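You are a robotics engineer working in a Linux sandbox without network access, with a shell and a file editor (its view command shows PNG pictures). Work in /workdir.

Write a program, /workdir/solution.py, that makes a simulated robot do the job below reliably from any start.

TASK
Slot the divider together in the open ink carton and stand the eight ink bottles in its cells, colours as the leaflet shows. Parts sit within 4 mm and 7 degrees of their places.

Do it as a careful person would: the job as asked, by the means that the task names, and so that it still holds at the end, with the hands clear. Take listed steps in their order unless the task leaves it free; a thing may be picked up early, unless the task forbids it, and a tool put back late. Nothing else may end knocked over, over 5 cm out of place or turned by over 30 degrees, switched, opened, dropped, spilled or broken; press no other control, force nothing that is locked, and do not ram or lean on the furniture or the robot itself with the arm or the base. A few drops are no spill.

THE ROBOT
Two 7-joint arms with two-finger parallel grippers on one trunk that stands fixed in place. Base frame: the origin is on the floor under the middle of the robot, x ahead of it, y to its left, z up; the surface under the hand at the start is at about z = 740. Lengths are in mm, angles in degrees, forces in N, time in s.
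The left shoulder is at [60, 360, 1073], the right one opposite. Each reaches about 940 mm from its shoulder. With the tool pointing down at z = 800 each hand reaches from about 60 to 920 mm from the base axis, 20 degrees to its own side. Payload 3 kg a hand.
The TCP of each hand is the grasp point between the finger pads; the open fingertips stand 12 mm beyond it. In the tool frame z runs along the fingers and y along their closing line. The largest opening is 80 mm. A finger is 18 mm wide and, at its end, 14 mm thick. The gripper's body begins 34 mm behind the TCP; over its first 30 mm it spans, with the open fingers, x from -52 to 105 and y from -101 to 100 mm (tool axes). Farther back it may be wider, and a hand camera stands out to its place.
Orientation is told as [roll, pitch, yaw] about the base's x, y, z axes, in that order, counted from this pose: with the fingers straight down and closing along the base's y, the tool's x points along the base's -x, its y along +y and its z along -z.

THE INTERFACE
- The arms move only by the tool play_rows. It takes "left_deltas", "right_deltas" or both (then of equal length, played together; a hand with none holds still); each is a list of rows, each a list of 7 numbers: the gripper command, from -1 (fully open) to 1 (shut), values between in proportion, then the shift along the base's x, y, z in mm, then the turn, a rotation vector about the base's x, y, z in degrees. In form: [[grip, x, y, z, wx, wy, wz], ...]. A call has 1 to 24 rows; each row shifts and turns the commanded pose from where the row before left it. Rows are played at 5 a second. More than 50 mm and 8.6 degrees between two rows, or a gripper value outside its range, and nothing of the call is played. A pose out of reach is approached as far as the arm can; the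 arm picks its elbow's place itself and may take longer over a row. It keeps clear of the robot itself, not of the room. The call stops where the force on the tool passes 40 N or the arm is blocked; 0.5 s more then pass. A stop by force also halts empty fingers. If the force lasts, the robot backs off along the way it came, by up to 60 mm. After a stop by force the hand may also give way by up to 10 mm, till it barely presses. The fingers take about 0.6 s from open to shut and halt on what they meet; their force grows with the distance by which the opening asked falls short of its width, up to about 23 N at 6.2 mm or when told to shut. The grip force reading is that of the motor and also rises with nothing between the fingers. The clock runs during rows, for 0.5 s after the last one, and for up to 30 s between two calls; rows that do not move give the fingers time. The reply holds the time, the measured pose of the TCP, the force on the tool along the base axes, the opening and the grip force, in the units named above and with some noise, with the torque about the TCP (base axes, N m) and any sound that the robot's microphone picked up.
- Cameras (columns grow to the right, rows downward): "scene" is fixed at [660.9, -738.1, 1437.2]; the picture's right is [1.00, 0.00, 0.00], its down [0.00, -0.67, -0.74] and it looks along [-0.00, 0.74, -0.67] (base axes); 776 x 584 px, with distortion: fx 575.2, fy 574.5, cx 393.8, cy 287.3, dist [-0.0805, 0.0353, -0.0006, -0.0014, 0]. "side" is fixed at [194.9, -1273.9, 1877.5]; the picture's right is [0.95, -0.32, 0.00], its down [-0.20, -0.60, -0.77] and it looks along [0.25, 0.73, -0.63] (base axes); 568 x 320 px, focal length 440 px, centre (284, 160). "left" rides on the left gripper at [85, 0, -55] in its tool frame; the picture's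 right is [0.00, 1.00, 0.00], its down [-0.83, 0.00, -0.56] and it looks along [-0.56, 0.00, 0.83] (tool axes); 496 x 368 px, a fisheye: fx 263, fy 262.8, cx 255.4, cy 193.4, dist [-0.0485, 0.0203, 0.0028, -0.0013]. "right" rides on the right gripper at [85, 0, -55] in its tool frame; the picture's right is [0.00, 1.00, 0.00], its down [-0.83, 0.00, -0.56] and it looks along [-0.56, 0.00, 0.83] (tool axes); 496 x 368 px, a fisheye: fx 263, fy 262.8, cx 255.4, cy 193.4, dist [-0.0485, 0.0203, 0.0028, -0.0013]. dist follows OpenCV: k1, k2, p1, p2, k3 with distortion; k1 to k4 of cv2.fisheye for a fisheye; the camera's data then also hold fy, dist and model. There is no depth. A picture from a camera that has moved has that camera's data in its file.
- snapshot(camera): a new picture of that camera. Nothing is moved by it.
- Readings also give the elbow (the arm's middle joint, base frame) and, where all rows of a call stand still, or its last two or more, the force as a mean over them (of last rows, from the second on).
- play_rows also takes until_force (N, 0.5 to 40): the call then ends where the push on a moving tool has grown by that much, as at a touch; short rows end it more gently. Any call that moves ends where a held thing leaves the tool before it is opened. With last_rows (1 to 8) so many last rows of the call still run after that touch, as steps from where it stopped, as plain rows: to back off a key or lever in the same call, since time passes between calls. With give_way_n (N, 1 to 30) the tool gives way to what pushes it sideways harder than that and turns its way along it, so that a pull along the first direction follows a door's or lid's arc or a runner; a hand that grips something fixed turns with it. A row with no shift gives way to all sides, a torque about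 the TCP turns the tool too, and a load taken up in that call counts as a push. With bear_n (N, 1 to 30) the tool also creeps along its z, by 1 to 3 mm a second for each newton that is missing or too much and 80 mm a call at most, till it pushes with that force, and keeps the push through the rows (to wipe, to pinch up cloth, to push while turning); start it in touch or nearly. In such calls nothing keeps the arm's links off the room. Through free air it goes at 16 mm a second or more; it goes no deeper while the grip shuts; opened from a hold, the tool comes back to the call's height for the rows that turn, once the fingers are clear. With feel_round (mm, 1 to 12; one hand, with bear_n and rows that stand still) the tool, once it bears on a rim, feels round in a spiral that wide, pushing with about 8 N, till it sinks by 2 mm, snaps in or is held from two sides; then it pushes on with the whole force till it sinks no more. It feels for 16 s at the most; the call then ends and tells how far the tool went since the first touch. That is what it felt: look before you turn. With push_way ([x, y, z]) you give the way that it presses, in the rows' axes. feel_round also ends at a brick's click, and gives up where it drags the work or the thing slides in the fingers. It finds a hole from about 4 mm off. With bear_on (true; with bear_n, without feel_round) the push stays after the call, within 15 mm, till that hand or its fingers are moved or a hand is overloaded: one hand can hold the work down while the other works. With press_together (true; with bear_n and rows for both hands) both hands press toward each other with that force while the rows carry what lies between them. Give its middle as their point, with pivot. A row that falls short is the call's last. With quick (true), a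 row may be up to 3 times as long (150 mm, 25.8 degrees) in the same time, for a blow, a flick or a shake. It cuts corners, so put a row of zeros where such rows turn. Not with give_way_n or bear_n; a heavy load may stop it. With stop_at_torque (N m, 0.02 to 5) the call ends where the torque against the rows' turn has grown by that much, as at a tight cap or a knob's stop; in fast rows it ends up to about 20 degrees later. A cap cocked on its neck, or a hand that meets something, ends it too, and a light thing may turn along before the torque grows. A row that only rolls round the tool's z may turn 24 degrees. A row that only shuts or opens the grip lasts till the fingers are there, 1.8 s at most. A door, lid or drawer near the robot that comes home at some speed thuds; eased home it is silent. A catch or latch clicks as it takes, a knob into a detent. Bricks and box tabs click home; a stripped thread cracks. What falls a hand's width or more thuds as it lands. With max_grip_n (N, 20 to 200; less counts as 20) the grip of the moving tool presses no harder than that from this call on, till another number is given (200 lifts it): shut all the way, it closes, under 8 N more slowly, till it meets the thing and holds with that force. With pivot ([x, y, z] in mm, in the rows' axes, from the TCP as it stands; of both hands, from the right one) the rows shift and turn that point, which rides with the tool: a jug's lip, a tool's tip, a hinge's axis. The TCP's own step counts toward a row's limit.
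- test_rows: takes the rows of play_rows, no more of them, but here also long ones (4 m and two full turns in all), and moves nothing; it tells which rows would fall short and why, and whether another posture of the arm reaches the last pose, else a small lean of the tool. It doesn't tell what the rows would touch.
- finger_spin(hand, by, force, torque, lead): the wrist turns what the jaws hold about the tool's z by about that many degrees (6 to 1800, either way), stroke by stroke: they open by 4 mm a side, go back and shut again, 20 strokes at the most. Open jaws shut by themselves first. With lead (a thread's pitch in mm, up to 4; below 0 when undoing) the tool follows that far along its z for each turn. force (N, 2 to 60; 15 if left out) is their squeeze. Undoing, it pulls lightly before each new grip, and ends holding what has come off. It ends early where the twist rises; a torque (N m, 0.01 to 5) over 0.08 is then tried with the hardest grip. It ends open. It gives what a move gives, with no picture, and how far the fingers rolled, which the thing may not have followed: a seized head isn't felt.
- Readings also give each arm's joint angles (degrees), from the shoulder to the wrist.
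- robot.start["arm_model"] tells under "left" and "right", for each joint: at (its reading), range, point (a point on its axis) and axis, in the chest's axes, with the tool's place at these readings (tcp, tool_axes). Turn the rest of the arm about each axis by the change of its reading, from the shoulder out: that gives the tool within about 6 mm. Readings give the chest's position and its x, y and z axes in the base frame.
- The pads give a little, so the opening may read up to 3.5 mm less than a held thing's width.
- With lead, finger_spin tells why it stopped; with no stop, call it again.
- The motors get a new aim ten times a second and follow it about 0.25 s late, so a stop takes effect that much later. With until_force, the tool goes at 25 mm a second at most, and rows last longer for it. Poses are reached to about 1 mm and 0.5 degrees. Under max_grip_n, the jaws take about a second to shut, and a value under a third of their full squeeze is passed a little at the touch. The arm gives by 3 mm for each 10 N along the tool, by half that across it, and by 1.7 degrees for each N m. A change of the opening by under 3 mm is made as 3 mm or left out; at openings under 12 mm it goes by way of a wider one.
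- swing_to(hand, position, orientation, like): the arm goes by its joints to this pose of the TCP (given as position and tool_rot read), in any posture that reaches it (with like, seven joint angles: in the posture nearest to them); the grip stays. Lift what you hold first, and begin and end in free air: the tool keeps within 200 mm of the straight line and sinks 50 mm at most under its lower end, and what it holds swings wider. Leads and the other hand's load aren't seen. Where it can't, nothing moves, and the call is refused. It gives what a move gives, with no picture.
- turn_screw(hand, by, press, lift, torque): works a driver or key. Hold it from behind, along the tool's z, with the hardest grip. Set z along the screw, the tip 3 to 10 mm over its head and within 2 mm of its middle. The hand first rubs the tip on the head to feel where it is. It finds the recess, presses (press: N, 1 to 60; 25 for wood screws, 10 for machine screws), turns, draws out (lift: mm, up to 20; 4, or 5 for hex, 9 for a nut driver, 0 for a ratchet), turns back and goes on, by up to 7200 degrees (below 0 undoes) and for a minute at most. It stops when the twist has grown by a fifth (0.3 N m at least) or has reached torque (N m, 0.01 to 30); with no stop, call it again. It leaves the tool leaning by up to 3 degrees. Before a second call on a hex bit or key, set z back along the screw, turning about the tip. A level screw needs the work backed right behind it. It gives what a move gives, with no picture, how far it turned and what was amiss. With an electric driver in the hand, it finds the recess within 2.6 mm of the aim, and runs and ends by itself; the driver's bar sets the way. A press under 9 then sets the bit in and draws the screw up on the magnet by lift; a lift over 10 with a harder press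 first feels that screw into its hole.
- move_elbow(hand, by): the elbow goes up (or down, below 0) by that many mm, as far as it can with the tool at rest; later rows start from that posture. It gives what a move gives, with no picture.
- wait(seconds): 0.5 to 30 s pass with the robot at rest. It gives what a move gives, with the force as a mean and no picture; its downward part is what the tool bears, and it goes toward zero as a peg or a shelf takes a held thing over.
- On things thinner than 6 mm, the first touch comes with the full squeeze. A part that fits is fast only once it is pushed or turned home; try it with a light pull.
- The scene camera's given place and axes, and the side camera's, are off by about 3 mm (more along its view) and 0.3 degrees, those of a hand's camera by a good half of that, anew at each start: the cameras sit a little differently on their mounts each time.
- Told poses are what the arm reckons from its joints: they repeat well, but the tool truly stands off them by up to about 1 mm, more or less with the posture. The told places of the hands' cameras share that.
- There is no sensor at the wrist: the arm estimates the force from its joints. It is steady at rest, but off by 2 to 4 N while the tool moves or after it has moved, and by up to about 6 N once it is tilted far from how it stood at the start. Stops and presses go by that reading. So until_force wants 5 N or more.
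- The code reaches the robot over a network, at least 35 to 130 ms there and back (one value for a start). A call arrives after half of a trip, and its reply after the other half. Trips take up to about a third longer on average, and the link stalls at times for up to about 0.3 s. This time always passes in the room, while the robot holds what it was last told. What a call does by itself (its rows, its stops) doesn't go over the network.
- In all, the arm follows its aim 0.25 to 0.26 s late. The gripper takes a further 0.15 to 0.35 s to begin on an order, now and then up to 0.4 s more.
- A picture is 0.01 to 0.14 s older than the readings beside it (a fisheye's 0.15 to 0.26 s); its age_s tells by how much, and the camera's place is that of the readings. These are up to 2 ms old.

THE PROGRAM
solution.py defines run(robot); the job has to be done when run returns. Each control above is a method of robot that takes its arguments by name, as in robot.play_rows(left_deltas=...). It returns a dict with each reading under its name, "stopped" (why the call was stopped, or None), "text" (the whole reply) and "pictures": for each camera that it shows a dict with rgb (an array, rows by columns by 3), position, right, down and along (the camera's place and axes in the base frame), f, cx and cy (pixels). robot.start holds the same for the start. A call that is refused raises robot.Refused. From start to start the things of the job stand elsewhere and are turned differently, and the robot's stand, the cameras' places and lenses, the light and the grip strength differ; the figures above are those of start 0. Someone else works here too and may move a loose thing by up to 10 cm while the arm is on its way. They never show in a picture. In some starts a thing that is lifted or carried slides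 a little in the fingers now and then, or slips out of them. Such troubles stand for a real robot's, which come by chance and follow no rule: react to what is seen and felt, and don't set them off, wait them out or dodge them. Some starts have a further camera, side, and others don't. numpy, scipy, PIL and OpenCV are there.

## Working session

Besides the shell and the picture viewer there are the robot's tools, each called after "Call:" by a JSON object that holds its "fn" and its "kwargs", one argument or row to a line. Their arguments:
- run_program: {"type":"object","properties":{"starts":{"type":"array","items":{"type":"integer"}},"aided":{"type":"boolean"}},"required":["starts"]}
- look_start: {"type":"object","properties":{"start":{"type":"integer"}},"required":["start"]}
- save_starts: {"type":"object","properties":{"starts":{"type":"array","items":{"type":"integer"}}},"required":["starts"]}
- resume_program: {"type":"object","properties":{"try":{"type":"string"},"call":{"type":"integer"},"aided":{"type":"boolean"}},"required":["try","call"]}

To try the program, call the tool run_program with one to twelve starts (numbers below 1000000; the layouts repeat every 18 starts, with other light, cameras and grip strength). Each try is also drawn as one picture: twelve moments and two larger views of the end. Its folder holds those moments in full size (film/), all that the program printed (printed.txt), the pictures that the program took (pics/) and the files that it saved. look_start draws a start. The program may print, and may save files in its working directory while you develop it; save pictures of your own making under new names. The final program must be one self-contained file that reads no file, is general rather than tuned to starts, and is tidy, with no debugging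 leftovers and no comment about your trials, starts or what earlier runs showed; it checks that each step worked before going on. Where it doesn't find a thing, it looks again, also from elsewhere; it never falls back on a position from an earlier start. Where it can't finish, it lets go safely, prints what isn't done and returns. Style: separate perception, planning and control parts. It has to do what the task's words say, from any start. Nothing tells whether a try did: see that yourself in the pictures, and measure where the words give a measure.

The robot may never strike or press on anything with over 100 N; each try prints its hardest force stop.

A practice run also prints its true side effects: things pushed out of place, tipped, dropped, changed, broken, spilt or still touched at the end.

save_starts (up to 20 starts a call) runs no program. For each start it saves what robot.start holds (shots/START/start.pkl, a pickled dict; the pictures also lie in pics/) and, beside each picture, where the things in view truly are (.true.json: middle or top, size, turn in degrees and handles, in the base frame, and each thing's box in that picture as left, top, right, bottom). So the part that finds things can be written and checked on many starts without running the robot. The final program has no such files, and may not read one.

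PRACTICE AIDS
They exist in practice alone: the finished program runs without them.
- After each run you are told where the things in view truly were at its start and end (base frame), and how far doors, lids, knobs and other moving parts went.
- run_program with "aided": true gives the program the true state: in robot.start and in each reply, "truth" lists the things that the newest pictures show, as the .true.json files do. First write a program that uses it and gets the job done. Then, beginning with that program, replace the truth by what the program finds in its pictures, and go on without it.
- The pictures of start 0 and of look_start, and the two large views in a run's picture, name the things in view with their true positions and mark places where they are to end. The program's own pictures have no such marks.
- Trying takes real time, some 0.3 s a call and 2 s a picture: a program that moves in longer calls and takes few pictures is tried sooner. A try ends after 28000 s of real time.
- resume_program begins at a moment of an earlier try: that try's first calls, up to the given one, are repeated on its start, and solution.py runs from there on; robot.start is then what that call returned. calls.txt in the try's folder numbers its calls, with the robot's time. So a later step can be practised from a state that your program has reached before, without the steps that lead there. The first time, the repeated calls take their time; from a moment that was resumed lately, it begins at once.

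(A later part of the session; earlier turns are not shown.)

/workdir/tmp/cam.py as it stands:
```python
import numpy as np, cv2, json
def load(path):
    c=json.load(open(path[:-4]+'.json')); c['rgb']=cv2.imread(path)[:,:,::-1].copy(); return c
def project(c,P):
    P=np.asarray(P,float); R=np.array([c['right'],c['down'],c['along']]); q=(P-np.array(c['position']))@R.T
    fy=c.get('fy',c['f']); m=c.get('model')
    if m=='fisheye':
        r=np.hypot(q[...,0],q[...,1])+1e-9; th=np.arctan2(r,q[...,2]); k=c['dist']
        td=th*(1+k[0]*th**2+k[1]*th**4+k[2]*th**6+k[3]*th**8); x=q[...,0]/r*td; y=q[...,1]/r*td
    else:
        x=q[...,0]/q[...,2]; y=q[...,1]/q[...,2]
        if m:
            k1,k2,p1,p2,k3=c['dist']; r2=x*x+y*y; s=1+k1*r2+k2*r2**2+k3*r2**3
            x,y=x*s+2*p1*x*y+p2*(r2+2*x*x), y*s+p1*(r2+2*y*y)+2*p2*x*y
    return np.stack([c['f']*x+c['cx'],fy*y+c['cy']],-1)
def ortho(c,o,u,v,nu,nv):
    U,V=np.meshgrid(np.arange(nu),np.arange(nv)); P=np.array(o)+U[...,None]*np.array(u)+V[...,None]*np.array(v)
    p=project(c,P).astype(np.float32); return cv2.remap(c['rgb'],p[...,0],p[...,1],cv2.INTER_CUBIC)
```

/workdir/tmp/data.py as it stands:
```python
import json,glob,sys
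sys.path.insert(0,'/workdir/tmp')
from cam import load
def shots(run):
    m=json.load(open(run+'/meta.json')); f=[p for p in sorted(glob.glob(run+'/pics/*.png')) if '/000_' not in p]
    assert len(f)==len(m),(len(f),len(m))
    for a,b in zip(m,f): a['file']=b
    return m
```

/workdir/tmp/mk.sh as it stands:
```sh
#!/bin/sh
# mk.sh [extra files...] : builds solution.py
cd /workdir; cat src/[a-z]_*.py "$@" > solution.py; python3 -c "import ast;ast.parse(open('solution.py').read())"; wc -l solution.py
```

```bash
cd /workdir && cat src/c_vision.py src/d_search.py
```

```text
# ============================================================================================
# Perception: colours and edges in the hand cameras' pictures
# ============================================================================================

# Mean and spread of log(red / green), log(blue / green) and log brightness, less the table's.
COLOURS = [
    ('table', (0.0, 0.0, -0.05), (0.06, 0.05, 0.45)),
    ('red', (1.25, -0.06, -0.55), (0.22, 0.09, 0.55)),
    ('green', (-0.36, -0.42, -0.6), (0.2, 0.1, 0.55)),
    ('blue', (0.0, 0.58, -0.55), (0.16, 0.13, 0.55)),
    ('black', (0.26, 0.02, -1.1), (0.1, 0.07, 0.45)),
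    ('paper', (0.32, -0.1, 0.15), (0.1, 0.08, 0.4)),
    ('card', (0.58, -0.32, -0.45), (0.12, 0.12, 0.6)),
    ('card', (0.8, -0.58, -0.45), (0.17, 0.16, 0.7)),
]
CAMERA_PLACE = np.array([85.0, 0.0, -55.0])
CAMERA_AXES = turn(-34.2 * Y) @ turn(90 * UP)


def sample(image, pixels):
    """The image's values at these pixels; zero outside it."""
    flat = pixels.reshape(-1, pixels.shape[-2], 2).astype(np.float32)
    values = cv2.remap(image, flat, None, cv2.INTER_LINEAR)
    return values.reshape(pixels.shape[:-1] + image.shape[2:])


class View:
    """A picture of a hand camera, with the tool's pose and opening when it was taken."""

    def __init__(self, picture, opening, mount_error):
        self.rgb = np.asarray(picture['rgb'], np.float32)
        self.axes = np.column_stack([picture['right'], picture['down'], picture['along']])
        tool_axes = self.axes @ CAMERA_AXES.T
        self.tool = Thing('gripper', picture['position'] - tool_axes @ CAMERA_PLACE, tool_axes, opening=opening)
        self.eye = picture['position'] + tool_axes @ mount_error
        self.focal = np.array([picture['f'], picture['fy']])
        self.centre = np.array([picture['cx'], picture['cy']])
        self.distortion = [*picture['dist'][::-1], 1.0]

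    def project(self, points):
        rays = (points - self.eye) @ self.axes
        off_axis = length(rays[..., :2]) + 1e-9
        angle = np.minimum(np.arctan2(off_axis, rays[..., 2]), 1.5)
        radius = angle * np.polyval(self.distortion, angle ** 2)
        return rays[..., :2] * (radius / off_axis)[..., None] * self.focal + self.centre

    @cached_property
    def free(self):
        """One where the picture shows the room, zero on the gripper and outside the lens."""
        mask = np.zeros(self.rgb.shape[:2], np.uint8)
        mask[2:-2, 2:-2] = 1
        dark, _ = ndimage.label(self.rgb.max(2) < 6)
        rim = np.isin(dark, [n for n in dark[[0, 0, -1, -1], [0, -1, 0, -1]] if n])
        mask[ndimage.binary_dilation(rim, iterations=4)] = 0
        palm = [box((-21, y, -45), (21, y + 20, -34)) for y in range(-110, 110, 20)]
        for solid in fingers(self.tool.opening + 1) + palm:
            pixels = self.project(self.tool.to_base(solid[:3] + (solid[3:6] + 0.8) * CORNERS))
            cv2.fillConvexPoly(mask, cv2.convexHull(pixels.round().astype(np.int32)), 0)
        return mask.astype(np.float32)

    @cached_property
    def shares(self):
        """For each colour name, a picture of how likely each pixel is of that colour."""
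        red, green, blue = np.log(cv2.GaussianBlur(self.rgb, (0, 0), 0.8) + 5).transpose(2, 0, 1)
        tint = np.dstack([red - green, blue - green, (red + green + blue) / 3])
        coolest = tint[(self.free > 0) & (tint[..., 0] < -0.1) & (np.abs(tint[..., 1]) < 0.25)]
        tint -= np.median(coolest, axis=0) if len(coolest) > 500 else (-0.27, -0.05, 4.5)
        odds = {}
        for name, mean, spread in COLOURS:
            misfit = (((tint - np.float32(mean)) / np.float32(spread)) ** 2).sum(2)
            odds[name] = odds.get(name, 0) + np.exp(-misfit / 2)
        total = sum(odds.values()) + 1e-4
        return {name: value / total * self.free for name, value in odds.items()}

    @cached_property
    def gradients(self):
        """Colour gradients along the columns and the rows, relative to the light nearby."""
        smooth = cv2.GaussianBlur(self.rgb, (0, 0), 0.7)
        light = cv2.GaussianBlur(self.rgb.mean(2), (0, 0), 5)[..., None] + 25
        return [cv2.Sobel(smooth, cv2.CV_32F, dx, 1 - dx) / (8 * light) for dx in (1, 0)]


PROFILE_STEP = 0.5
EDGE_CONTRAST = 0.05


@dataclass
class Matches:
    """The edges in the pictures across the outline of a thing, one row for each sample."""
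    offsets: np.ndarray
    strength: np.ndarray
    peaks: np.ndarray
    slopes: np.ndarray


def match_outline(thing, views, motions, pivot, window, others, samples=None):
    """Looks for edges across the thing's outline, as far as the motions in window could take it."""
    found = []
    for view in views:
        own = thing.shape.outline(thing.to_own(view.eye)) if samples is None else samples
        points, directions = thing.to_base(own[:, :3]), own[:, 3:] @ thing.axes.T
        pixels = view.project(points)
        along = view.project(points + directions) - pixels
        seen = length(along) * length(points - view.eye) > 0.2 * view.focal[0]
        if samples is None:
            seen &= sample(view.free, pixels) > 0.5
            for other in (thing, *others):
                seen[seen] = ~other.hides(points[seen], view.eye)
        if seen.any():
            points, pixels, along = points[seen], pixels[seen], normalised(along[seen])
            across = along[:, ::-1] * (1, -1)
            shifts = motions[:, None, :3] + np.cross(np.radians(motions[:, None, 3:]), points - pivot)
            slopes = ((view.project(points + 0.1 * shifts) - pixels) * across).sum(2).T * 10
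            found.append((view, pixels, along, across, slopes))
    if not found:
        return None
    slopes = np.vstack([entry[4] for entry in found])
    reach = min(50, math.ceil(np.percentile(np.abs(slopes) @ window, 90)) + 3)
    offsets = np.arange(-reach, reach + 0.1, PROFILE_STEP)
    profiles = []
    for view, pixels, along, across, _ in found:
        probes = pixels[:, None] + offsets[:, None] * across[:, None]
        gx, gy = (sum(sample(gradient, probes + step * along[:, None]) for step in (-1.5, 0, 1.5)) / 3
                  for gradient in view.gradients)
        crossing, running = (length(gx * way[:, :1, None] + gy * way[:, 1:, None]) for way in (across, along))
        profile = np.maximum(crossing - 0.7 * running, 0)
        profiles.append(profile if samples is not None else profile * sample(view.free, probes))
    profile = np.vstack(profiles)
    before, middle, after = profile[:, :-2], profile[:, 1:-1], profile[:, 2:]
    is_peak = (middle >= before) & (middle > after)
    fraction = (after - before) / (2 * (2 * middle - before - after).clip(1e-6))
    strength = is_peak * middle ** 2 / (middle ** 2 + EDGE_CONTRAST ** 2)
    return Matches(offsets[1:-1], strength, offsets[1:-1] + PROFILE_STEP * fraction.clip(-1, 1), slopes)


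def likely_motions(matches, window):
    """The few motions on a grid over window that lay the outline on the most edges."""
    steps = 6
    grid = np.stack(np.meshgrid(*[np.linspace(-size, size, 2 * steps + 1) if size else [0.0]
                                  for size in window], indexing='ij'), -1)
    blur = max(0.7, 0.4 * np.median(length(matches.slopes * window)) / steps)
    strength = ndimage.gaussian_filter1d(matches.strength, blur / PROFILE_STEP, axis=1, mode='constant')
    strength[:, [0, -1]] = 0
    shifts = matches.slopes @ grid.reshape(-1, len(window)).T
    columns = ((shifts - matches.offsets[0]) / PROFILE_STEP).round().astype(int).clip(0, strength.shape[1] - 1)
    score = np.take_along_axis(strength, columns, 1).sum(0).reshape(grid.shape[:-1])
    tops = score == ndimage.maximum_filter(score, 3)
    return grid[tops][np.argsort(-score[tops])[:5]]


def polished(matches, motion, spread):
    """The least-squares motion onto the nearest edges, and how well the samples then lie on them."""
    rows = np.arange(len(matches.slopes))
    for tolerance in (1.8, 1.3, 0.9, 0.9):
        misses = matches.peaks - (matches.slopes @ motion)[:, None]
        pull = matches.strength * np.exp(-0.5 * (misses / tolerance) ** 2)
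        nearest = pull.argmax(1)
        weights, targets = pull[rows, nearest], matches.peaks[rows, nearest]
        normal = matches.slopes.T @ (matches.slopes * weights[:, None]) + np.diag(1 / np.square(spread))
        motion = np.linalg.solve(normal, matches.slopes.T @ (weights * targets))
    return motion, weights.mean()


def moved(thing, twist, pivot):
    rotation = turn(twist[3:])
    return replace(thing, position=pivot + rotation @ (thing.position - pivot) + twist[:3],
                   axes=rotation @ thing.axes)


def shift(direction):
    return np.r_[direction, 0, 0, 0]


def spin(axis):
    return np.r_[0, 0, 0, axis]


def fit(thing, views, freedoms, others=(), pivot=None, samples=None):
    """Moves a thing onto its edges in the views; gives it and the share of its outline found.

    freedoms lists pairs of a motion and how far to search along it.
    """
    motions, window = (np.array(column, float) for column in zip(*freedoms))
    pivot = thing.position if pivot is None else pivot
    support = 0.0
    for share in (1.0, 0.7, 0.0):
        matches = match_outline(thing, views, motions, pivot, share * window, others, samples)
        if matches is None:
            return thing, 0.0
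        motion, support = max((polished(matches, start, np.maximum(window, 1.0))
                               for start in [0 * window, *likely_motions(matches, share * window)]),
                              key=lambda result: result[1])
        twist = motion @ motions
        thing, pivot = moved(thing, twist, pivot), pivot + twist[:3]
    return thing, support


def on_table(thing, by, degrees):
    """The freedoms of a thing that rests on the table."""
    return [(shift(unit(thing.yaw)), by), (shift(unit(thing.yaw + 90)), by), (spin(UP), degrees)]


def mount_error(views):
    """How far the camera sits off its told place, in tool axes, from where it sees the open pads."""
    errors = []
    for view in views:
        y = view.tool.opening / 2
        pad = np.vstack([line((8.5, y + 9.3, -4), (8.5, y + 9.3, 7), 1),
                         line((7, y + 7.95, -5.1), (-7, y + 7.95, -5.1), 1.2),
                         line((8.5, y + 3, 10.2), (8.5, y + 9, 10.2), 1)])
        seen, support = fit(view.tool, [view], [(shift(axis), 6) for axis in view.tool.axes.T],
                            samples=np.vstack([pad, pad * (1, -1, 1, 1, -1, 1)]))
        if support > 0.6:
            errors.append(-view.tool.to_own(seen.position))
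    return np.median(errors, axis=0) if errors else np.zeros(3)


# ============================================================================================
# Perception: finding the things
# ============================================================================================

SEARCH_STEP = 4.0
SEARCH_GRID = np.stack(np.meshgrid(np.arange(160, 1200, SEARCH_STEP),
                                   np.arange(-760, 760, SEARCH_STEP), indexing='ij'), -1)


def patch(long, wide, z, y=0.0, counts=(7, 4)):
    return [(a, y + b, z) for a in np.linspace(-long / 2, long / 2, counts[0])
            for b in np.linspace(-wide / 2, wide / 2, counts[1])]


def border(long, wide, z, y=0.0):
    return [p for p in patch(long, wide, z, y, (7, 7))
            if abs(p[0]) > 0.49 * long or abs(p[1] - y) > 0.49 * wide]


def probes(kind, lying):
    """Points inside and just outside a thing that rests on the table, and the yaws to try."""
    if kind == 'carton':
        inside = [p for z in (3, 52) for p in patch(CARTON_LONG - 8, CARTON_WIDE - 8, z)]
        return inside, border(CARTON_LONG + 14, CARTON_WIDE + 14, 52), range(0, 180, 6)
    if kind == 'rack':
        inside = patch(RACK_WIDE - 8, RACK_LONG - 8, 3, counts=(5, 8))
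        return inside, border(RACK_WIDE + 16, RACK_LONG + 16, 17), range(0, 180, 6)
    if kind == 'leaflet':
        slope = math.tan(math.radians(SHEET_LEAN))
        inside = [p for z in (17, 130, 245) for p in patch(SHEET_WIDE - 14, 0, z, z * slope, (14, 1))]
        outside = [p for z in (17, 130, 245) for p in patch(SHEET_WIDE + 16, 0, z, z * slope, (2, 1))]
        return inside, outside + patch(SHEET_WIDE, 0, 3, -8, (6, 1)), range(-150, -30, 4)
    if kind == 'bottle' and lying:
        inside = patch(20, 12, 17, 8, (3, 2)) + patch(12, 18, 17, 29, (2, 3)) + patch(20, 0, 17, -38, (3, 1))
        return inside, border(46, 98, 17) + patch(20, 12, 17, -18, (3, 2)), range(0, 360, 12)
    if kind == 'bottle':
        inside = [*circle(7, 82, 6)[:, :3], *circle(10, 52, 6)[:, :3]]
        return inside, [*circle(19, 82, 10)[:, :3], *circle(25, 52, 10)[:, :3]], [0]
    long = STRIP_LENGTH[kind]
    return patch(long - 8, STRIP_HIGH - 8, 3), border(long + 12, STRIP_HIGH + 12, 3), range(0, 180, 6)


class Search:
    """Lays the colours of several views over each other, height by height, to find things."""

    def __init__(self, views):
        self.views = views
        self.pixels = {}

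    def evidence(self, z, colour):
        """Over the search grid at this height: how surely the colour is there, and how surely not."""
        if z not in self.pixels:
            points = np.dstack([SEARCH_GRID, np.full(SEARCH_GRID.shape[:2], TABLE + z)])
            self.pixels[z] = [view.project(points).astype(np.float32) for view in self.views]
        free, there, table = (np.array([sample(image(view), pixels)
                                        for view, pixels in zip(self.views, self.pixels[z])])
                              for image in (lambda v: v.free, lambda v: v.shares[colour],
                                            lambda v: v.shares['table']))
        return (there.sum(0) - 2 * table.sum(0)) / (free.sum(0) + 0.2), (free - there).max(0)

    def candidates(self, kind, colour, count, lying=False):
        """The places where a thing of this kind fits the colours best."""
        inside, outside, yaws = probes(kind, lying)
        layers = {z: self.evidence(z, colour) for z in {p[2] for p in [*inside, *outside]}}
        margin, (rows, columns) = 80, SEARCH_GRID.shape[:2]
        layers = {z: [np.pad(image, margin) for image in images] for z, images in layers.items()}
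        scores = np.zeros((len(yaws), rows, columns), np.float32)
        for score, yaw in zip(scores, yaws):
            for side, points, weight in ((0, inside, 0.6), (1, outside, 0.4)):
                offsets = (np.array(points) @ turn(yaw * UP).T / SEARCH_STEP).round().astype(int) + margin
                for (i, j, _), point in zip(offsets, points):
                    score += weight / len(points) * layers[point[2]][side][i:i + rows, j:j + columns]
        best = scores.max(0)
        tops = np.argwhere((best == ndimage.maximum_filter(best, 7)) & (best > 0.5))
        tops = sorted(map(tuple, tops), key=lambda top: -best[top])[:count]
        return [resting(kind, colour, SEARCH_GRID[i, j], yaws[scores[:, i, j].argmax()], lying) for i, j in tops]

    def matches(self, kind, colour, count, lying=False, others=()):
        """The candidates whose outlines are really there, each with its support, the best first."""
        degrees = 0 if kind == 'bottle' and not lying else 8
        found = [fit(guess, self.views, on_table(guess, 12 if kind == 'leaflet' else 8, degrees), others)
                 for guess in self.candidates(kind, colour, count, lying)]
        return sorted((pair for pair in found if is_there(*pair, self.views, others)), key=lambda pair: -pair[1])


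LEAST_SUPPORT = {'carton': 0.45, 'rack': 0.33, 'leaflet': 0.45, 'bottle': 0.42, 'long': 0.35, 'short': 0.33}


def ink_share(bottle, views, others=()):
    """How much of a bottle's cap and shoulder shows its colour, in the median of the views."""
    points = bottle.to_base(np.outer((58, 72, 78, 84), UP))
    shares = []
    for view in views:
        pixels = view.project(points)
        seen = sample(view.free, pixels) > 0.9
        for other in others:
            seen &= ~other.hides(points, view.eye)
        if seen.any():
            colours = ('black', 'paper') if bottle.colour == 'black' else (bottle.colour,)
            shares.append(sum(sample(view.shares[colour], pixels)[seen].mean() for colour in colours))
    return np.median(shares) if shares else 0.0


def is_there(thing, support, views, others=()):
    return support > LEAST_SUPPORT[thing.kind] and (thing.kind != 'bottle' or ink_share(thing, views, others) > 0.55)


def track(thing, views, others, by=7.0):
    """The thing where the views show it, close to where it was believed to be, or None."""
    freedoms = on_table(thing, by, 0 if thing.kind == 'bottle' and thing.upright else 4)
    if thing.kind == 'carton':
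        thing = replace(thing, position=np.array([*thing.position[:2], TABLE]))
        freedoms.append((shift(UP), 0))
    seen, support = fit(thing, views, freedoms, others, thing.middle)
    return seen if is_there(seen, support, views, others) else None


def track_held(load, view):
    """How a thing now sits in the fingers, in tool axes, or None if the view does not show it."""
    thing = load.riding_on(view.tool)
    closing = view.tool.axes[:, 1]
    freedoms = [(shift(np.cross(closing, thing.axes[:, 2])), 6), (shift(thing.axes[:, 2]), 7), (shift(closing), 0)]
    if thing.kind == 'bottle':
        freedoms.append((spin(closing), 8))
    seen, support = fit(thing, [view], freedoms, pivot=view.tool.position)
    return seen.seen_from(view.tool) if is_there(seen, support, [view]) else None


def find_fixtures(world, search):
    """Finds the carton, the rack and the leaflet; the carton keeps its back row."""
    back = world.carton.yaw if world.carton else -90.0
    for kind, colour in (('carton', 'card'), ('rack', 'card'), ('leaflet', 'paper')):
        others = [world.carton] if kind == 'rack' else []
        found = [thing for thing, _ in search.matches(kind, colour, 4)
                 if all(thing.gap(other) > -2 for other in others)]
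        if not found:
            raise NotSeen(f'the {kind}')
        thing = found[0]
        if kind == 'carton':
            thing = resting(kind, colour, thing.position, back + wrap(thing.yaw - back, 180))
        setattr(world, kind, thing)


PANEL_MIDDLE, PANEL_PITCH = np.array([150.0, 0.0, 67.0]), 22.3


def read_leaflet(leaflet, views):
    """The colours of the back row and the front row in the leaflet's view from above."""
    discs = np.array([[(column - 1.5, 0, row) for column in range(4)] for row in (0.5, -0.5)]) * PANEL_PITCH
    spots = circle(3.5, 0, 6)[:, [0, 2, 1]]
    best, rows = 0.5, None
    for view in views:
        for du, dv in itertools.product(range(-12, 13, 2), repeat=2):
            pixels = view.project(leaflet.to_base(PANEL_MIDDLE + (du, 0, dv) + discs[:, :, None] + spots))
            shares = np.array([sample(view.shares[ink], pixels).mean(2) for ink in INKS])
            if shares.max(0).min() > best and len(set(shares.argmax(0).flat)) > 1:
                best, rows = shares.max(0).min(), [[INKS[i] for i in row] for row in shares.argmax(0)]
    if rows is None:
        raise NotSeen("the leaflet's view from above")
    return rows


def strips_in_rack(world, views):
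    strips = []
    for guesses in zip(world.grooves('long'), world.grooves('short')):
        for guess in guesses:
            strip, support = fit(guess, views, [(shift(guess.axes[:, 0]), 8), (shift(guess.axes[:, 1]), 0)], [world.rack])
            if is_there(strip, support, views):
                strips.append((strip, support))
                break
    return strips


def bottles_in_open_cells(world, views, colour):
    guesses = [replace(world.seat(place), colour=colour) for place in world.open_places() if place.part.kind == 'bottle']
    found = [fit(guess, views, on_table(guess, 2, 0), world.things()) for guess in guesses]
    return [pair for pair in found if is_there(*pair, views, world.things())]


def find_loose_parts(world, search, held):
    """Finds the parts that the open places still need, apart from those in the hands."""
    world.loose = []
    wanted = Counter((place.part.kind, place.part.colour) for place in world.open_places())
    wanted -= Counter((thing.kind, thing.colour) for thing in held)
    racked = strips_in_rack(world, search.views)

    def take_best(found, key):
        for thing, _ in sorted(found, key=lambda pair: -pair[1]):
            if wanted[key] and thing.kind == key[0] and all(thing.gap(other) > -3 for other in world.things()):
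                world.loose.append(thing)
                wanted[key] -= 1

    for key in list(wanted):
        kind, colour = key
        if kind == 'bottle':
            take_best(search.matches(kind, colour, 5) + search.matches(kind, colour, 2, lying=True), key)
        else:
            take_best(racked, key)
    for key in list(+wanted):
        kind, colour = key
        take_best(search.matches(kind, colour, 6, True, world.things()), key)
        if kind == 'bottle':
            take_best(search.matches(kind, colour, 6, False, world.things()), key)
            take_best(bottles_in_open_cells(world, search.views, colour), key)
    return [Thing(kind, np.zeros(3), np.eye(3), colour).name for kind, colour in (+wanted).elements()]


def stray_bottle(world, view):
    """Tells whether a bottle stands near the hand where none is believed to be."""
    search = Search([view])
    known = world.things()
    for colour in INKS:
        for guess in search.candidates('bottle', colour, 3):
            if length((guess.position - view.tool.position)[:2]) < 150 and all(guess.gap(other) > -3 for other in known):
                if track(guess, [view], known):
                    return True
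    return False
```

```bash
cd /workdir && cat src/e_plan.py src/f_arm.py
```

```text
# ============================================================================================
# Planning: grasps, set-down poses and ways through the air
# ============================================================================================

SIDE = {'left': 1, 'right': -1}
SHOULDER = {hand: np.array([60.0, 360.0 * side, 1073.0]) for hand, side in SIDE.items()}
WRIST_BEHIND_TOOL, WRIST_OFFSET = 207.0, 88.0
LEAST_STRETCH, MOST_STRETCH, MOST_WRIST_TURN = 215.0, 714.0, 160.0
HOVER = 50.0
OVER_ALL = TABLE + WALL + BOTTLE_HIGH + 14
CAP_GRIP = BOTTLE_HIGH - 7
PITCHES = (0, 10, -10, 20, -20, 28, -28, 35)


def stretch(hand, pose):
    """About how far the wrist has to be from the shoulder."""
    along = pose.axes[:, 2]
    arm = SHOULDER[hand] - pose.drawn_back(WRIST_BEHIND_TOOL).position
    return math.hypot(length(np.cross(arm, along)) - WRIST_OFFSET, arm @ along)


def wrist_turn(hand, pose):
    """How far the last joint is from the middle of its range."""
    return pose.yaw - heading(pose.position - SHOULDER[hand]) + 45 * SIDE[hand]


def unwound(hand, pose):
    """The same pose, with the yaw by which the wrist gets there within its range."""
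    return replace(pose, yaw=pose.yaw - wrist_turn(hand, pose) + wrap(wrist_turn(hand, pose)))


def strain(hand, poses):
    """How awkward these poses are for the arm; infinite when one is out of its reach."""
    stretches = [stretch(hand, pose) for pose in poses]
    turned = abs(wrist_turn(hand, poses[0]))
    if max(stretches) > MOST_STRETCH or min(stretches) < LEAST_STRETCH or turned > MOST_WRIST_TURN:
        return math.inf
    return (0.5 * max(0, max(stretches) - 690) + 0.2 * max(0, 260 - min(stretches))
            + 0.3 * max(0, turned - 130) + 0.02 * abs(wrist_turn(hand, poses[0]) - 45 * SIDE[hand]))


def openings(thing, grasp):
    """The openings with which to come to a thing and to leave it."""
    if thing.kind != 'bottle':
        return 24.0, 12.0
    return (46.0, 33.0) if thing.to_own(grasp.position)[2] > CAP_FROM else (52.0, 46.0)


def grasps(thing):
    """Ways to hold a thing: each a cost and the tool poses that give that hold."""
    if thing.kind == 'bottle' and thing.upright:
        cap = thing.to_base(CAP_GRIP * UP)
        for pitch in PITCHES:
            yield 0.7 * abs(pitch), [Pose(cap, yaw, pitch) for yaw in range(0, 360, 15)]
    elif thing.kind == 'bottle':
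        capward = heading(thing.axes[:, 2])
        for pitch in (42, 48, 36):
            yield abs(pitch - 42), [Pose(thing.to_base(CAP_GRIP * UP) + 2 * UP, capward, pitch)]
        for pitch in (0, 15, -15):
            yield abs(pitch), [Pose(thing.to_base(35 * UP) + 3 * UP, capward + half, pitch) for half in (0, 180)]
    elif thing.upright:
        for pitch, (depth, cost), along in itertools.product(PITCHES, ((3, 0), (0, 2), (-3, 6)), (0, 20, -20)):
            top = thing.to_base((STRIP_HIGH - depth) * UP)
            yield (0.7 * abs(pitch) + cost + 0.4 * abs(along),
                   [Pose(top + along * unit(yaw), yaw, pitch) for yaw in (thing.yaw, thing.yaw + 180)])


def set_down_poses(load, target, lowest_tip=-math.inf):
    """The tool poses that bring a held thing to target, or as near over it as lowest_tip allows."""
    pitch = math.degrees(math.atan2(load.axes[0, 2], -load.axes[2, 2]))
    if not target.upright:
        pitch = wrap(pitch + 90, 180)
    if abs(pitch) > 60:
        return []
    tip = 11 * math.cos(math.radians(pitch)) + 9 * abs(math.sin(math.radians(pitch)))
    poses = []
    for yaw in target.yaw + np.arange(0, 360, 15 if load.kind == 'bottle' else 180):
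        pose = Pose(np.zeros(3), yaw, pitch)
        there = load.riding_on(pose)
        if there.axes[:, 2] @ target.axes[:, 2] > 0.99:
            pose = pose.shifted(target.position - there.position)
            poses.append(pose.at_height(max(pose.position[2], lowest_tip + tip)))
    return poses


def carried(pose, load, opening):
    """The gripper and what it holds, at this pose."""
    gripper = Thing('gripper', pose.position, pose.axes, opening=opening)
    return [gripper, load.riding_on(pose)] if load else [gripper]


def raised(pose, load=None):
    """The pose lifted till the gripper and its load are over all things but the leaflet."""
    lowest = min(thing.bounds[0][2] for thing in carried(pose, load, 80))
    return pose.shifted(max(0.0, OVER_ALL + (0 if load else 25) - lowest) * UP)


@dataclass
class Transfer:
    cost: float
    hand: str
    thing: Thing
    grasp: Pose
    set_down: Pose


class Planner:
    def __init__(self, world):
        self.world = world
        self.refused = []

    def clearance(self, movers, obstacles):
        gap = min(mover.points[:, 2].min() - TABLE + 4 for mover in movers)
        for mover in movers:
            if self.world.wall:
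                gap = min(gap, -self.world.wall.to_own(mover.points)[:, 1].max())
            for obstacle in obstacles:
                gap = mover.gap(obstacle, min(gap, 25.0))
        return gap

    def best_pose(self, hand, poses, opening, obstacles, budget=math.inf):
        """The cost and the pose that the hand reaches most easily and with the most room."""
        best = (budget, None)
        options = []
        for pose in poses:
            pose = unwound(hand, pose)
            options.append((strain(hand, [pose, pose.drawn_back(HOVER), pose.shifted(100 * UP)]), pose))
        for cost, pose in sorted(options, key=lambda option: option[0]):
            if cost >= best[0]:
                break
            if any(hand == other and same_pose(pose, refused) for other, refused in self.refused):
                continue
            room = math.inf
            for near in (pose, pose.shifted(20 * UP), pose.drawn_back(22), pose.drawn_back(HOVER), pose.shifted(100 * UP)):
                room = min(room, self.clearance(carried(near, None, opening), obstacles))
                total = cost + 0.15 * max(0, 15 - room) ** 2
                if room < 1.8 or total >= best[0]:
                    break
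            else:
                best = (total, pose)
        return best

    def set_down(self, hand, load, target, but=None, budget=math.inf):
        """The cost and the best tool pose for putting a held thing at target."""
        opening = openings(load, Pose(np.zeros(3), 0))[1]
        poses = set_down_poses(load, target, self.lowest_tip(target))
        return self.best_pose(hand, poses, opening, self.world.things(but), budget)

    def lowest_tip(self, target):
        """A short strip is let go before the fingertips meet the long strip that it crosses."""
        crosses = target.kind == 'short' and target.gap(self.world.carton) < 5
        return target.bounds[1][2] + 2.5 if crosses else -math.inf

    def transfer(self, thing, target, busy_hand, budget=math.inf):
        """The best way to bring a thing to target with one grasp, or None."""
        best = None
        obstacles = self.world.things(but=thing)
        for hold_cost, poses in sorted(grasps(thing), key=lambda option: option[0]):
            for hand in SIDE:
                cost = hold_cost + 2 * (hand != busy_hand) + 0.03 * max(0, -SIDE[hand] * thing.position[1])
                if cost >= budget or not set_down_poses(thing.seen_from(poses[0]), target):
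                    continue
                pick_cost, grasp = self.best_pose(hand, poses, openings(thing, poses[0])[0], obstacles, budget - cost)
                if grasp:
                    cost += pick_cost
                    put_cost, pose = self.set_down(hand, thing.seen_from(grasp), target, thing, budget - cost)
                    if pose:
                        best = Transfer(cost + put_cost, hand, thing, grasp, pose)
                        budget = best.cost
        return best

    def free_spots(self, thing):
        """Places on the table, or for a strip in the rack, where a thing can be put for now."""
        others = self.world.things(but=thing)
        if thing.kind != 'bottle':
            return [strip for strip in self.world.grooves(thing.kind)
                    if all(strip.gap(other) > 10 for other in others if other is not self.world.rack)]
        spots = [resting('bottle', thing.colour, spot, 0)
                 for spot in itertools.product(range(380, 700, 40), range(-440, 441, 40))]
        spots = [spot for spot in spots if length((spot.position - thing.position)[:2]) > 40
                 and all(spot.gap(other, 60) >= 60 for other in others)]
        return sorted(spots, key=lambda spot: length(spot.position - thing.position)
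                      + length(spot.position - self.world.carton.position))

    def routes(self, hand, start, goal, load, opening):
        """Ways from start to goal that go up, across and down and keep clear of all things."""
        first, last = raised(start, load), raised(goal, load)
        obstacles = self.world.things()
        least = min(12.0, *(self.clearance(carried(pose, load, opening), obstacles) - 1 for pose in (first, last)))
        for back, up in sorted(itertools.product((0, 60, 130, 220), (0, 50, 120)), key=sum):
            way = [first, *(pose.shifted(up * UP - min(back, max(0, pose.position[0] - 350)) * X)
                            for pose in (first, last)), last]
            poses = [pose for a, b in zip(way, way[1:]) for pose in steps(a, b, 25, 10)]
            if all(LEAST_STRETCH - 20 < stretch(hand, pose) < MOST_STRETCH + 5
                   and self.clearance(carried(pose, load, opening), obstacles) > least for pose in poses):
                yield [*way, goal]

    def lookout(self, hand, pose, load):
        """A pose near this one from which the camera sees a held strip against the bare table."""
        pose = raised(pose, load)
        if load.kind == 'bottle':
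            return pose
        obstacles = self.world.things()
        for ahead, aside in ((-45, 0), (-85, 0), (-120, 0), (0, 70), (0, -70), (-85, 60), (-85, -60), (0, 125), (0, -125)):
            spot = pose.shifted(ahead * unit(pose.yaw) + aside * unit(pose.yaw + 90))
            eye, strip = spot.position + spot.axes @ CAMERA_PLACE, load.riding_on(spot)
            ends = strip.to_base([(x * STRIP_LENGTH[strip.kind] / 2, 0, z) for x in (-1, 1) for z in (0, STRIP_HIGH)])
            rays = np.array(sorted(ends - eye, key=lambda ray: length(ray[:2]))[:2])
            behind = np.vstack([eye + rays * (TABLE + 1 - eye[2]) / rays[:, 2:] + 10 * unit(angle) for angle in range(0, 360, 90)])
            if (not any(thing.hides(behind, eye).any() for thing in obstacles) and strain(hand, [spot]) < math.inf
                    and self.clearance(carried(spot, load, 0), obstacles) > 12):
                return spot
        return pose


def same_pose(a, b):
    return length(a.position - b.position) < 8 and abs(a.yaw - b.yaw) + abs(a.pitch - b.pitch) < 5


def steps(start, goal, most_shift, most_turn):
    """Poses that lead from start to goal in even steps no larger than these."""
    count = max(math.ceil(length(goal.position - start.position) / most_shift),
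                math.ceil(math.hypot(goal.yaw - start.yaw, goal.pitch - start.pitch) / most_turn))
    return [start.towards(goal, (i + 1) / count) for i in range(count)]


# ============================================================================================
# Control: one arm with its gripper and its camera
# ============================================================================================

MOST_ROWS = 24


class Arm:
    def __init__(self, robot, hand):
        self.robot, self.hand = robot, hand
        self.grip = -1.0
        self.load = None
        self.least_opening = 0.0
        self.mount_error = np.zeros(3)
        self.reading_error = np.zeros(3)
        self.pose = None
        self.read(robot.start)

    def read(self, reply):
        angles = reply[f'{self.hand}_tool_rot']
        self.axes = Rotation.from_euler('xyz', angles, degrees=True).as_matrix() @ np.diag([-1.0, 1.0, -1.0])
        self.pose = unwound(self.hand, Pose(reply[f'{self.hand}_position'] - self.reading_error, angles[2], angles[1]))
        self.opening = reply[f'{self.hand}_opening']

    def rows(self, way, most_shift, most_turn):
        poses = [pose for a, b in zip([self.pose, *way], way) for pose in steps(a, b, most_shift, most_turn)]
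        positions, axes = [self.pose.position] + [p.position for p in poses], [self.axes] + [p.axes for p in poses]
        return [[self.grip, *(positions[i + 1] - positions[i]).tolist(),
                 *Rotation.from_matrix(axes[i + 1] @ axes[i].T).as_rotvec(degrees=True).tolist()]
                for i in range(len(poses))]

    def play(self, rows, **limits):
        """Plays the rows and tells whether they ended at a touch that limits asked for."""
        for first in range(0, len(rows), MOST_ROWS):
            reply = self.robot.play_rows(**{f'{self.hand}_deltas': rows[first:first + MOST_ROWS]}, **limits)
            self.read(reply)
            stopped = reply['stopped']
            if self.load and (self.opening < self.least_opening or 'left the tool' in (stopped or '')):
                name, self.load = self.load.name, None
                raise Trouble(f'the {name} slipped out of the {self.hand} hand')
            if stopped and not limits:
                raise Trouble(f'the {self.hand} arm was stopped: {stopped}')
            if stopped:
                return True
        return False

    def can_follow(self, way):
        rows = self.rows(way, 400, 80)
        return not rows or 'fall short' not in self.robot.test_rows(**{f'{self.hand}_deltas': rows[:MOST_ROWS]})['text']

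    def move(self, *way, step=40.0):
        self.play(self.rows(way, step, 7.5) + [[self.grip] + [0.0] * 6])
        if length(self.pose.position - way[-1].position) > 4:
            self.play(self.rows(way[-1:], step, 7.5) + [[self.grip] + [0.0] * 6])
            if length(self.pose.position - way[-1].position) > 4:
                raise Trouble(f'the {self.hand} arm fell short')

    def settle(self, goal):
        for _ in range(4):
            if length((self.pose.position - goal.position)[:2]) < 0.45 and abs(self.pose.yaw - goal.yaw) < 0.4:
                return
            self.move(goal)

    def feel(self, goal, force, step):
        """Goes toward goal and tells whether the tool met something on the way."""
        return self.play(self.rows([goal], step, 3.0), until_force=force)

    def set_opening(self, width):
        self.grip = 1 - width / 40
        self.play([[self.grip] + [0.0] * 6])

    def grasp(self, thing):
        """Shuts the fingers on a thing and checks that they hold something of its width."""
        load = thing.seen_from(self.pose)
        on_cap = thing.to_own(self.pose.position)[2] > CAP_FROM
        width = STRIP_THICK if thing.kind != 'bottle' else 2 * (CAP_RADIUS if on_cap else BOTTLE_RADIUS)
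        before = self.opening
        self.set_opening(0)
        if not max(1.0, width - 4) < self.opening < width + 3:
            self.set_opening(before)
            raise Trouble(f'the {self.hand} hand missed the {thing.name}')
        self.load, self.least_opening = centred(load), max(0.8, width - 8)

    def release(self):
        width = openings(self.load, Pose(np.zeros(3), 0))[1]
        self.load = None
        self.set_opening(width)

    def look(self):
        """Takes a picture; its camera data also tell by how much the arm's readings are off."""
        view = View(self.robot.snapshot(camera=self.hand)['pictures'][self.hand], self.opening, self.mount_error)
        error = self.pose.position - view.tool.position
        self.reading_error = self.reading_error + error
        self.pose = self.pose.shifted(-error)
        return view

    def calibrate(self, views):
        error = mount_error(views)
        self.mount_error = self.mount_error + error
        for view in views:
            view.eye = view.eye + view.tool.axes @ error


def centred(load):
    """The load as the shutting fingers leave it: square between the pads."""
    up = normalised(load.axes[:, 2] * (1, 0, 1))
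    across = Y if load.axes[1, 1] > 0 else -Y
    return replace(load, position=load.position * (1, 0, 1), axes=np.column_stack([np.cross(across, up), across, up]))
```

```bash
cd /workdir && cat src/g_job.py; cat tmp/lib.py; cat tmp/ev5.py
```

```text
# ============================================================================================
# The job
# ============================================================================================

MOST_MOVES, MOST_TROUBLES = 45, 16
NUDGES = ((0, 0), (0, 0), (1.5, 0), (-1.5, 0), (0, 1.5), (0, -1.5))


def stations(hand, second_look):
    """Poses high over the table from which the hand's camera surveys its side."""
    side = SIDE[hand]
    poses = ([(600, 60, 0, 20), (380, 200, 0, 25), (520, 560, 20, 10)] if second_look else
             [(480, 230, 0, 10), (520, 200, 0, -22), (620, 420, -60, 10)])
    return [Pose(np.array([x, y * side, 1080.0]), yaw * side, pitch) for x, y, yaw, pitch in poses]


def rest_pose(hand):
    return Pose(np.array([400.0, 560.0 * SIDE[hand], 1040.0]), 20.0 * SIDE[hand])


class Job:
    def __init__(self, robot):
        self.robot = robot
        self.world = World()
        self.planner = Planner(self.world)
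        self.arms = {hand: Arm(robot, hand) for hand in SIDE}
        self.arm = self.arms['right']
        self.unseen = []

    def run(self):
        troubles, surveyed = 0, False
        for _ in range(MOST_MOVES):
            try:
                if not surveyed:
                    self.survey()
                    surveyed = True
                if not self.world.open_places():
                    self.check_carton()
                    break
                self.advance()
            except Trouble as trouble:
                print(f'{trouble}; looking round again')
                troubles, surveyed = troubles + 1, False
                if troubles >= MOST_TROUBLES:
                    break
                self.robot.wait(seconds=2)
        self.finish()

    # ---- getting about

    def use(self, hand):
        """Makes this hand the working one; the other one waits out of the way."""
        other, = (arm for arm in self.arms.values() if arm.hand != hand)
        self.arm = other
        if not same_pose(other.pose, rest_pose(other.hand)):
            self.travel(rest_pose(other.hand))
        self.arm = self.arms[hand]
        return self.arm

    def travel(self, goal, then=()):
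        arm = self.arm
        opening = max(arm.opening, 40 * (1 - arm.grip))
        for way in itertools.islice(self.planner.routes(arm.hand, arm.pose, goal, arm.load, opening), 4):
            if arm.can_follow([*way, *then]):
                if way[0].position[2] > arm.pose.position[2] + 5:
                    arm.move(way[0], step=20)
                return arm.move(*way[1:])
        raise NoWay(arm.hand)

    # ---- looking

    def survey(self):
        """Looks over the whole table, and once more from elsewhere if something is missing."""
        views = []
        for second_look in (False, True):
            for arm in sorted(self.arms.values(), key=lambda arm: arm is not self.arm):
                self.use(arm.hand)
                if not arm.load:
                    arm.grip = -1.0
                own = []
                for pose in stations(arm.hand, second_look):
                    self.travel(pose)
                    own.append(arm.look())
                if not arm.load and not arm.mount_error.any():
                    arm.calibrate(own)
                views += own
            try:
                self.understand(views)
                if not self.unseen:
                    return
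            except NotSeen:
                if second_look:
                    raise

    def understand(self, views):
        world, search = self.world, Search(views)
        find_fixtures(world, search)
        if not world.places:
            world.wall = Thing('wall', world.leaflet.position + STAND_DEEP * unit(world.leaflet.yaw + 90), turn(world.leaflet.yaw * UP))
            world.places = places_for(read_leaflet(world.leaflet, views))
        self.unseen = find_loose_parts(world, search, [arm.load for arm in self.arms.values() if arm.load])

    def track_carton(self, view):
        held = [self.arm.load.riding_on(view.tool)] if self.arm.load else []
        carton = track(self.world.carton, [view], self.world.things(but=self.world.carton) + held)
        if not carton:
            raise NotSeen('the carton where it was')
        self.world.carton = carton

    def check_carton(self):
        """Looks down into the full carton and reopens the places whose bottles are not there."""
        world = self.world
        hand = 'left' if world.carton.position[1] > 0 else 'right'
        arm = self.use(hand)
        yaw = heading(world.carton.position - SHOULDER[hand])
        self.travel(Pose(world.carton.position + 190 * UP + 30 * unit(yaw), yaw, 10))
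        view = arm.look()
        self.track_carton(view)
        for place in world.places:
            if place.part.kind == 'bottle':
                place.filled = self.is_seated(place, view)
        if world.open_places():
            raise NotSeen('all bottles in their cells')

    def is_seated(self, place, view):
        seat = self.world.seat(place)
        others = [thing for thing in self.world.things() if length(thing.middle - seat.middle) > 1 or thing.kind != seat.kind]
        seen = track(seat, [view], others, by=3)
        return bool(seen) and length((seen.position - seat.position)[:2]) < 3.5

    # ---- choosing the next move

    def advance(self):
        """Makes the next move: a part into its place, or else a part to where it can be taken."""
        world = self.world
        step = min(place.step for place in world.open_places())
        places = [place for place in world.open_places() if place.step == step]
        for arm in self.arms.values():
            if arm.load:
                self.use(arm.hand)
                return self.dispose(places)
        for place in places:
            transfer = None
            for thing in filter(place.suits, world.loose):
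                if thing.upright:
                    budget = transfer.cost if transfer else math.inf
                    transfer = self.planner.transfer(thing, world.seat(place), self.arm.hand, budget) or transfer
            if transfer:
                return self.take(transfer) and self.fill(place)
        for thing in world.loose:
            if any(place.suits(thing) for place in places) and self.move_aside(thing):
                return
        raise Trouble('no way found to bring the next part to its place')

    def move_aside(self, thing):
        """Stands a thing on a free spot, or if it lies badly for that, first lays it there."""
        spots = self.planner.free_spots(thing)[:12]
        lying = [resting(thing.kind, thing.colour, spot.position, yaw, lying=True)
                 for spot in spots[:3] for yaw in (0, 180)] if not thing.upright else []
        for target in spots + lying:
            transfer = self.planner.transfer(thing, target, self.arm.hand)
            if transfer:
                if self.take(transfer):
                    self.put_aside(target)
                return True
        return False

    def dispose(self, places):
        """Finds a use for what the working hand still holds after a trouble."""
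        arm = self.arm
        for place in places:
            if place.suits(arm.load) and self.planner.set_down(arm.hand, arm.load, self.world.seat(place))[1]:
                return self.fill(place)
        self.free_hand()

    def free_hand(self):
        arm = self.arm
        for target in self.planner.free_spots(arm.load.riding_on(arm.pose)):
            for option in (target, resting(target.kind, target.colour, target.position, 0, lying=True)):
                if self.planner.set_down(arm.hand, arm.load, option)[1]:
                    return self.put_aside(option)
        raise Trouble(f'no spot found for the {arm.load.name}')

    # ---- handling

    def take(self, transfer):
        """Grasps a thing. Gives False where the arm cannot make this transfer after all."""
        world, thing, grasp = self.world, transfer.thing, transfer.grasp
        arm = self.use(transfer.hand)
        load = thing.seen_from(grasp)
        arm.grip = 1 - openings(thing, grasp)[0] / 40
        try:
            self.travel(grasp.drawn_back(HOVER), then=[grasp, raised(grasp, load), raised(transfer.set_down, load), transfer.set_down])
        except NoWay:
            self.planner.refused += [(arm.hand, grasp)]
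            return False
        view = arm.look()
        seen = track(thing, [view], world.things(but=thing))
        if not seen:
            raise NotSeen(f'the {thing.name} where it was')
        world.relocate(thing, seen)
        if stray_bottle(world, view):
            raise Trouble('a bottle has been moved')
        turned = 0 if thing.kind == 'bottle' and thing.upright else wrap(seen.yaw - thing.yaw)
        grasp = Pose(seen.to_base(thing.to_own(grasp.position)), grasp.yaw + turned, grasp.pitch)
        arm.settle(grasp.drawn_back(HOVER))
        if arm.feel(grasp, 10, 5):
            arm.move(grasp.drawn_back(HOVER))
            raise Trouble(f'the fingers met something on their way to the {thing.name}')
        arm.settle(grasp)
        arm.grasp(seen)
        world.loose.remove(seen)
        return True

    def carry_over(self, target):
        """Carries the load over target; gives the planned set-down pose and a view from there."""
        arm = self.arm
        pose = self.planner.set_down(arm.hand, arm.load, target)[1]
        if not pose:
            raise Trouble(f'no room to put the {arm.load.name} down')
        try:
            self.travel(self.planner.lookout(arm.hand, pose, arm.load), then=[raised(pose, arm.load), pose])
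        except NoWay:
            self.planner.refused += [(arm.hand, pose)]
            raise
        view = arm.look()
        arm.load = track_held(arm.load, view) or arm.load
        return pose, view

    def aim(self, planned, target):
        """The set-down pose nearest to the planned one, for the load as it is held now."""
        poses = set_down_poses(self.arm.load, target, self.planner.lowest_tip(target))
        if not poses:
            raise Trouble(f'the {self.arm.load.name} has turned in the fingers')
        pose = min(poses, key=lambda pose: abs(wrap(pose.yaw - planned.yaw)))
        return replace(pose, yaw=planned.yaw + wrap(pose.yaw - planned.yaw))

    def lower(self, pose, to_touch):
        """Lowers the load to pose and tells whether it got there."""
        arm = self.arm
        touched = arm.feel(pose.shifted(5 * UP) if to_touch else pose, 9, 4)
        if to_touch and not touched:
            arm.feel(pose.shifted(-4 * UP), 6, 1.5)
        return arm.pose.position[2] < pose.position[2] + 8

    def let_go(self):
        arm = self.arm
        arm.release()
        arm.move(raised(arm.pose), step=15)

    def fill(self, place):
        world, arm = self.world, self.arm
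        pose, view = self.carry_over(world.seat(place))
        self.track_carton(view)
        if stray_bottle(world, view):
            raise Trouble('a bottle has been moved')

        def over_rim(pose):
            return pose.shifted((world.carton.bounds[1][2] + 8 - arm.load.riding_on(pose).position[2]) * UP)

        for along, across in NUDGES:
            above = over_rim(self.aim(pose, world.seat(place)))
            arm.move(above.at_height(max(arm.pose.position[2], above.position[2])), above, step=20)
            view = arm.look()
            if place.part.kind == 'bottle':
                arm.load = track_held(arm.load, view) or arm.load
            self.track_carton(view)
            pose = self.aim(pose, world.seat(place)).shifted(along * unit(pose.yaw) + across * unit(pose.yaw + 90))
            arm.settle(over_rim(pose))
            if self.lower(pose, to_touch=place.part.kind != 'short'):
                break
            arm.move(arm.pose.at_height(above.position[2]), step=10)
        else:
            print(f'the {arm.load.name} does not go in; taking it anew')
            return self.free_hand()
        self.let_go()
        view = arm.look()
        place.filled = True
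        self.track_carton(view)
        place.filled = self.is_seated(place, view)
        if not place.filled:
            raise NotSeen(f'the {place.part.name} in its place')

    def put_aside(self, target):
        arm = self.arm
        pose, view = self.carry_over(target)
        if stray_bottle(self.world, view):
            raise Trouble('a bottle has been moved')
        pose = self.aim(pose, target)
        arm.move(raised(pose, arm.load), pose.shifted(25 * UP), step=20)
        arm.settle(pose.shifted(25 * UP))
        if not self.lower(pose, to_touch=True):
            raise Trouble(f'the {arm.load.name} met something on its way down')
        self.world.loose.append(target)
        self.let_go()

    def finish(self):
        for hand, arm in self.arms.items():
            try:
                if arm.load:
                    self.use(hand)
                    self.free_hand()
            except Trouble as trouble:
                print(trouble)
        try:
            for hand in SIDE:
                self.use(hand)
        except Trouble as trouble:
            print(trouble)
        left = [place.part.name for place in self.world.open_places()]
        print('not done: the leaflet could not be read' if not self.world.places else
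              f'not done: {", ".join(left)}' if left else 'done')


def run(robot):
    Job(robot).run()
import sys, json, glob, os
sys.path.insert(0,'/workdir/tmp')
from data import shots
from cam import load
_src=''.join(open(f).read() for f in sorted(glob.glob('/workdir/src/[a-z]_*.py')))
exec(compile(_src,'solution','exec'),globals())
RUNS={1:'007_start1',2:'007_start2',0:'009_start0',**{i:f'008_start{i}' for i in range(3,10)},**{i:f'009_start{i}' for i in range(10,18)}}
def run_shots(i): return shots('/workdir/runs/'+RUNS[i])
def mkview(m,err=np.zeros(3)): return View(load(m['file']),m['opening'],err)
def true_things(truth):
    out=[]
    for t in truth:
        n=t['name']; c=np.array(t['centre'],float); A=turn(t['yaw']*UP)
        k='carton' if 'carton' in n else 'rack' if 'rack' in n else 'long' if 'long' in n else 'short' if 'short' in n else 'bottle' if 'bottle' in n else 'leaflet'
        if k=='leaflet':
            if 'leaflet' not in SHAPES: continue
            out.append(resting(k,'paper',c+A@(0,-96.5,0),t['yaw'])); continue
        th=Thing(k,c-(t['size'][2]/2+1)*UP,A,n.split()[0] if k=='bottle' else 'card'); th.tilt_true=t['tilt']; out.append(th)
    return out
def draw(view,things,scale=2,others=(),col=(0,255,255),im=None,samples=None):
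    if im is None: im=cv2.resize(np.clip(view.rgb[:,:,::-1]*1.3,0,255).astype(np.uint8),None,fx=scale,fy=scale,interpolation=cv2.INTER_CUBIC)
    for t in things:
        own=t.shape.outline(t.to_own(view.eye)) if samples is None else samples; P=t.to_base(own[:,:3]); px=view.project(P); seen=np.ones(len(P),bool)
        if samples is None:
            seen=sample(view.free,px)>.5
            for o in (*things,*others): seen&=~o.hides(P,view.eye)
        for u,v in (px[seen]+.5)*scale-.5: cv2.circle(im,(int(u*16),int(v*16)),14,col,-1,cv2.LINE_AA,4)
    return im
def tile(ims,cols,f='/workdir/tmp/m0.jpg'):
    ims=list(ims)
    while len(ims)%cols: ims.append(ims[0]*0)
    cv2.imwrite(f,np.vstack([np.hstack(ims[i:i+cols]) for i in range(0,len(ims),cols)]),[1,90])
np.set_printoptions(suppress=True,precision=2,linewidth=200)
def errs(m):
    return {h:mount_error([mkview(x) for x in m if x['cam']==h and x['tag']=='survey'][:2]) for h in ('left','right')}
import sys; sys.path.insert(0,'tmp')
from lib import *
import time
for s in map(int,sys.argv[1:]):
    m=run_shots(s); E=errs(m); xs=[x for x in m if x['tag'] in('survey','leaflet') and x['cam']!='scene']; V=[mkview(x,E[x['cam']]) for x in xs]
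    t0=time.time(); J=Job.__new__(Job); J.world=w=World(); J.arms={}; J.planner=P=Planner(w)
    try: J.understand(V)
    except Trouble as e: print(s,e); continue
    out=[s,J.unseen,''.join(p.part.colour[0:3:2] for p in w.places[4:]),round(time.time()-t0,1)]; hand='right'; t0=time.time()
    for place in w.places:
        tr=None
        for th in filter(place.suits,w.loose): tr=P.transfer(th,w.seat(place),hand,tr.cost if tr else math.inf) or tr
        if not tr: out.append('NONE'); continue
        hand=tr.hand; load=tr.thing.seen_from(tr.grasp); w.loose.remove(tr.thing); lo=P.lookout(hand,tr.set_down,load); way=next(P.routes(hand,tr.grasp,lo,load,0),None)
        out.append(f'{hand[0]}{tr.cost:.0f}p{tr.grasp.pitch}'+('!' if not way else '^' if length(way[1].position-way[0].position)>1 else '')+('?' if load.kind!='bottle' and length((lo.position-tr.set_down.position)[:2])<1 else '')); place.filled=True
    print(*out,round(time.time()-t0,1))
```

```bash
cd /workdir && tmp/mk.sh tmp/dbg.py && ls runs | tail -5
```

```text
1501 solution.py
009_start13
009_start14
009_start15
009_start16
009_start17
```

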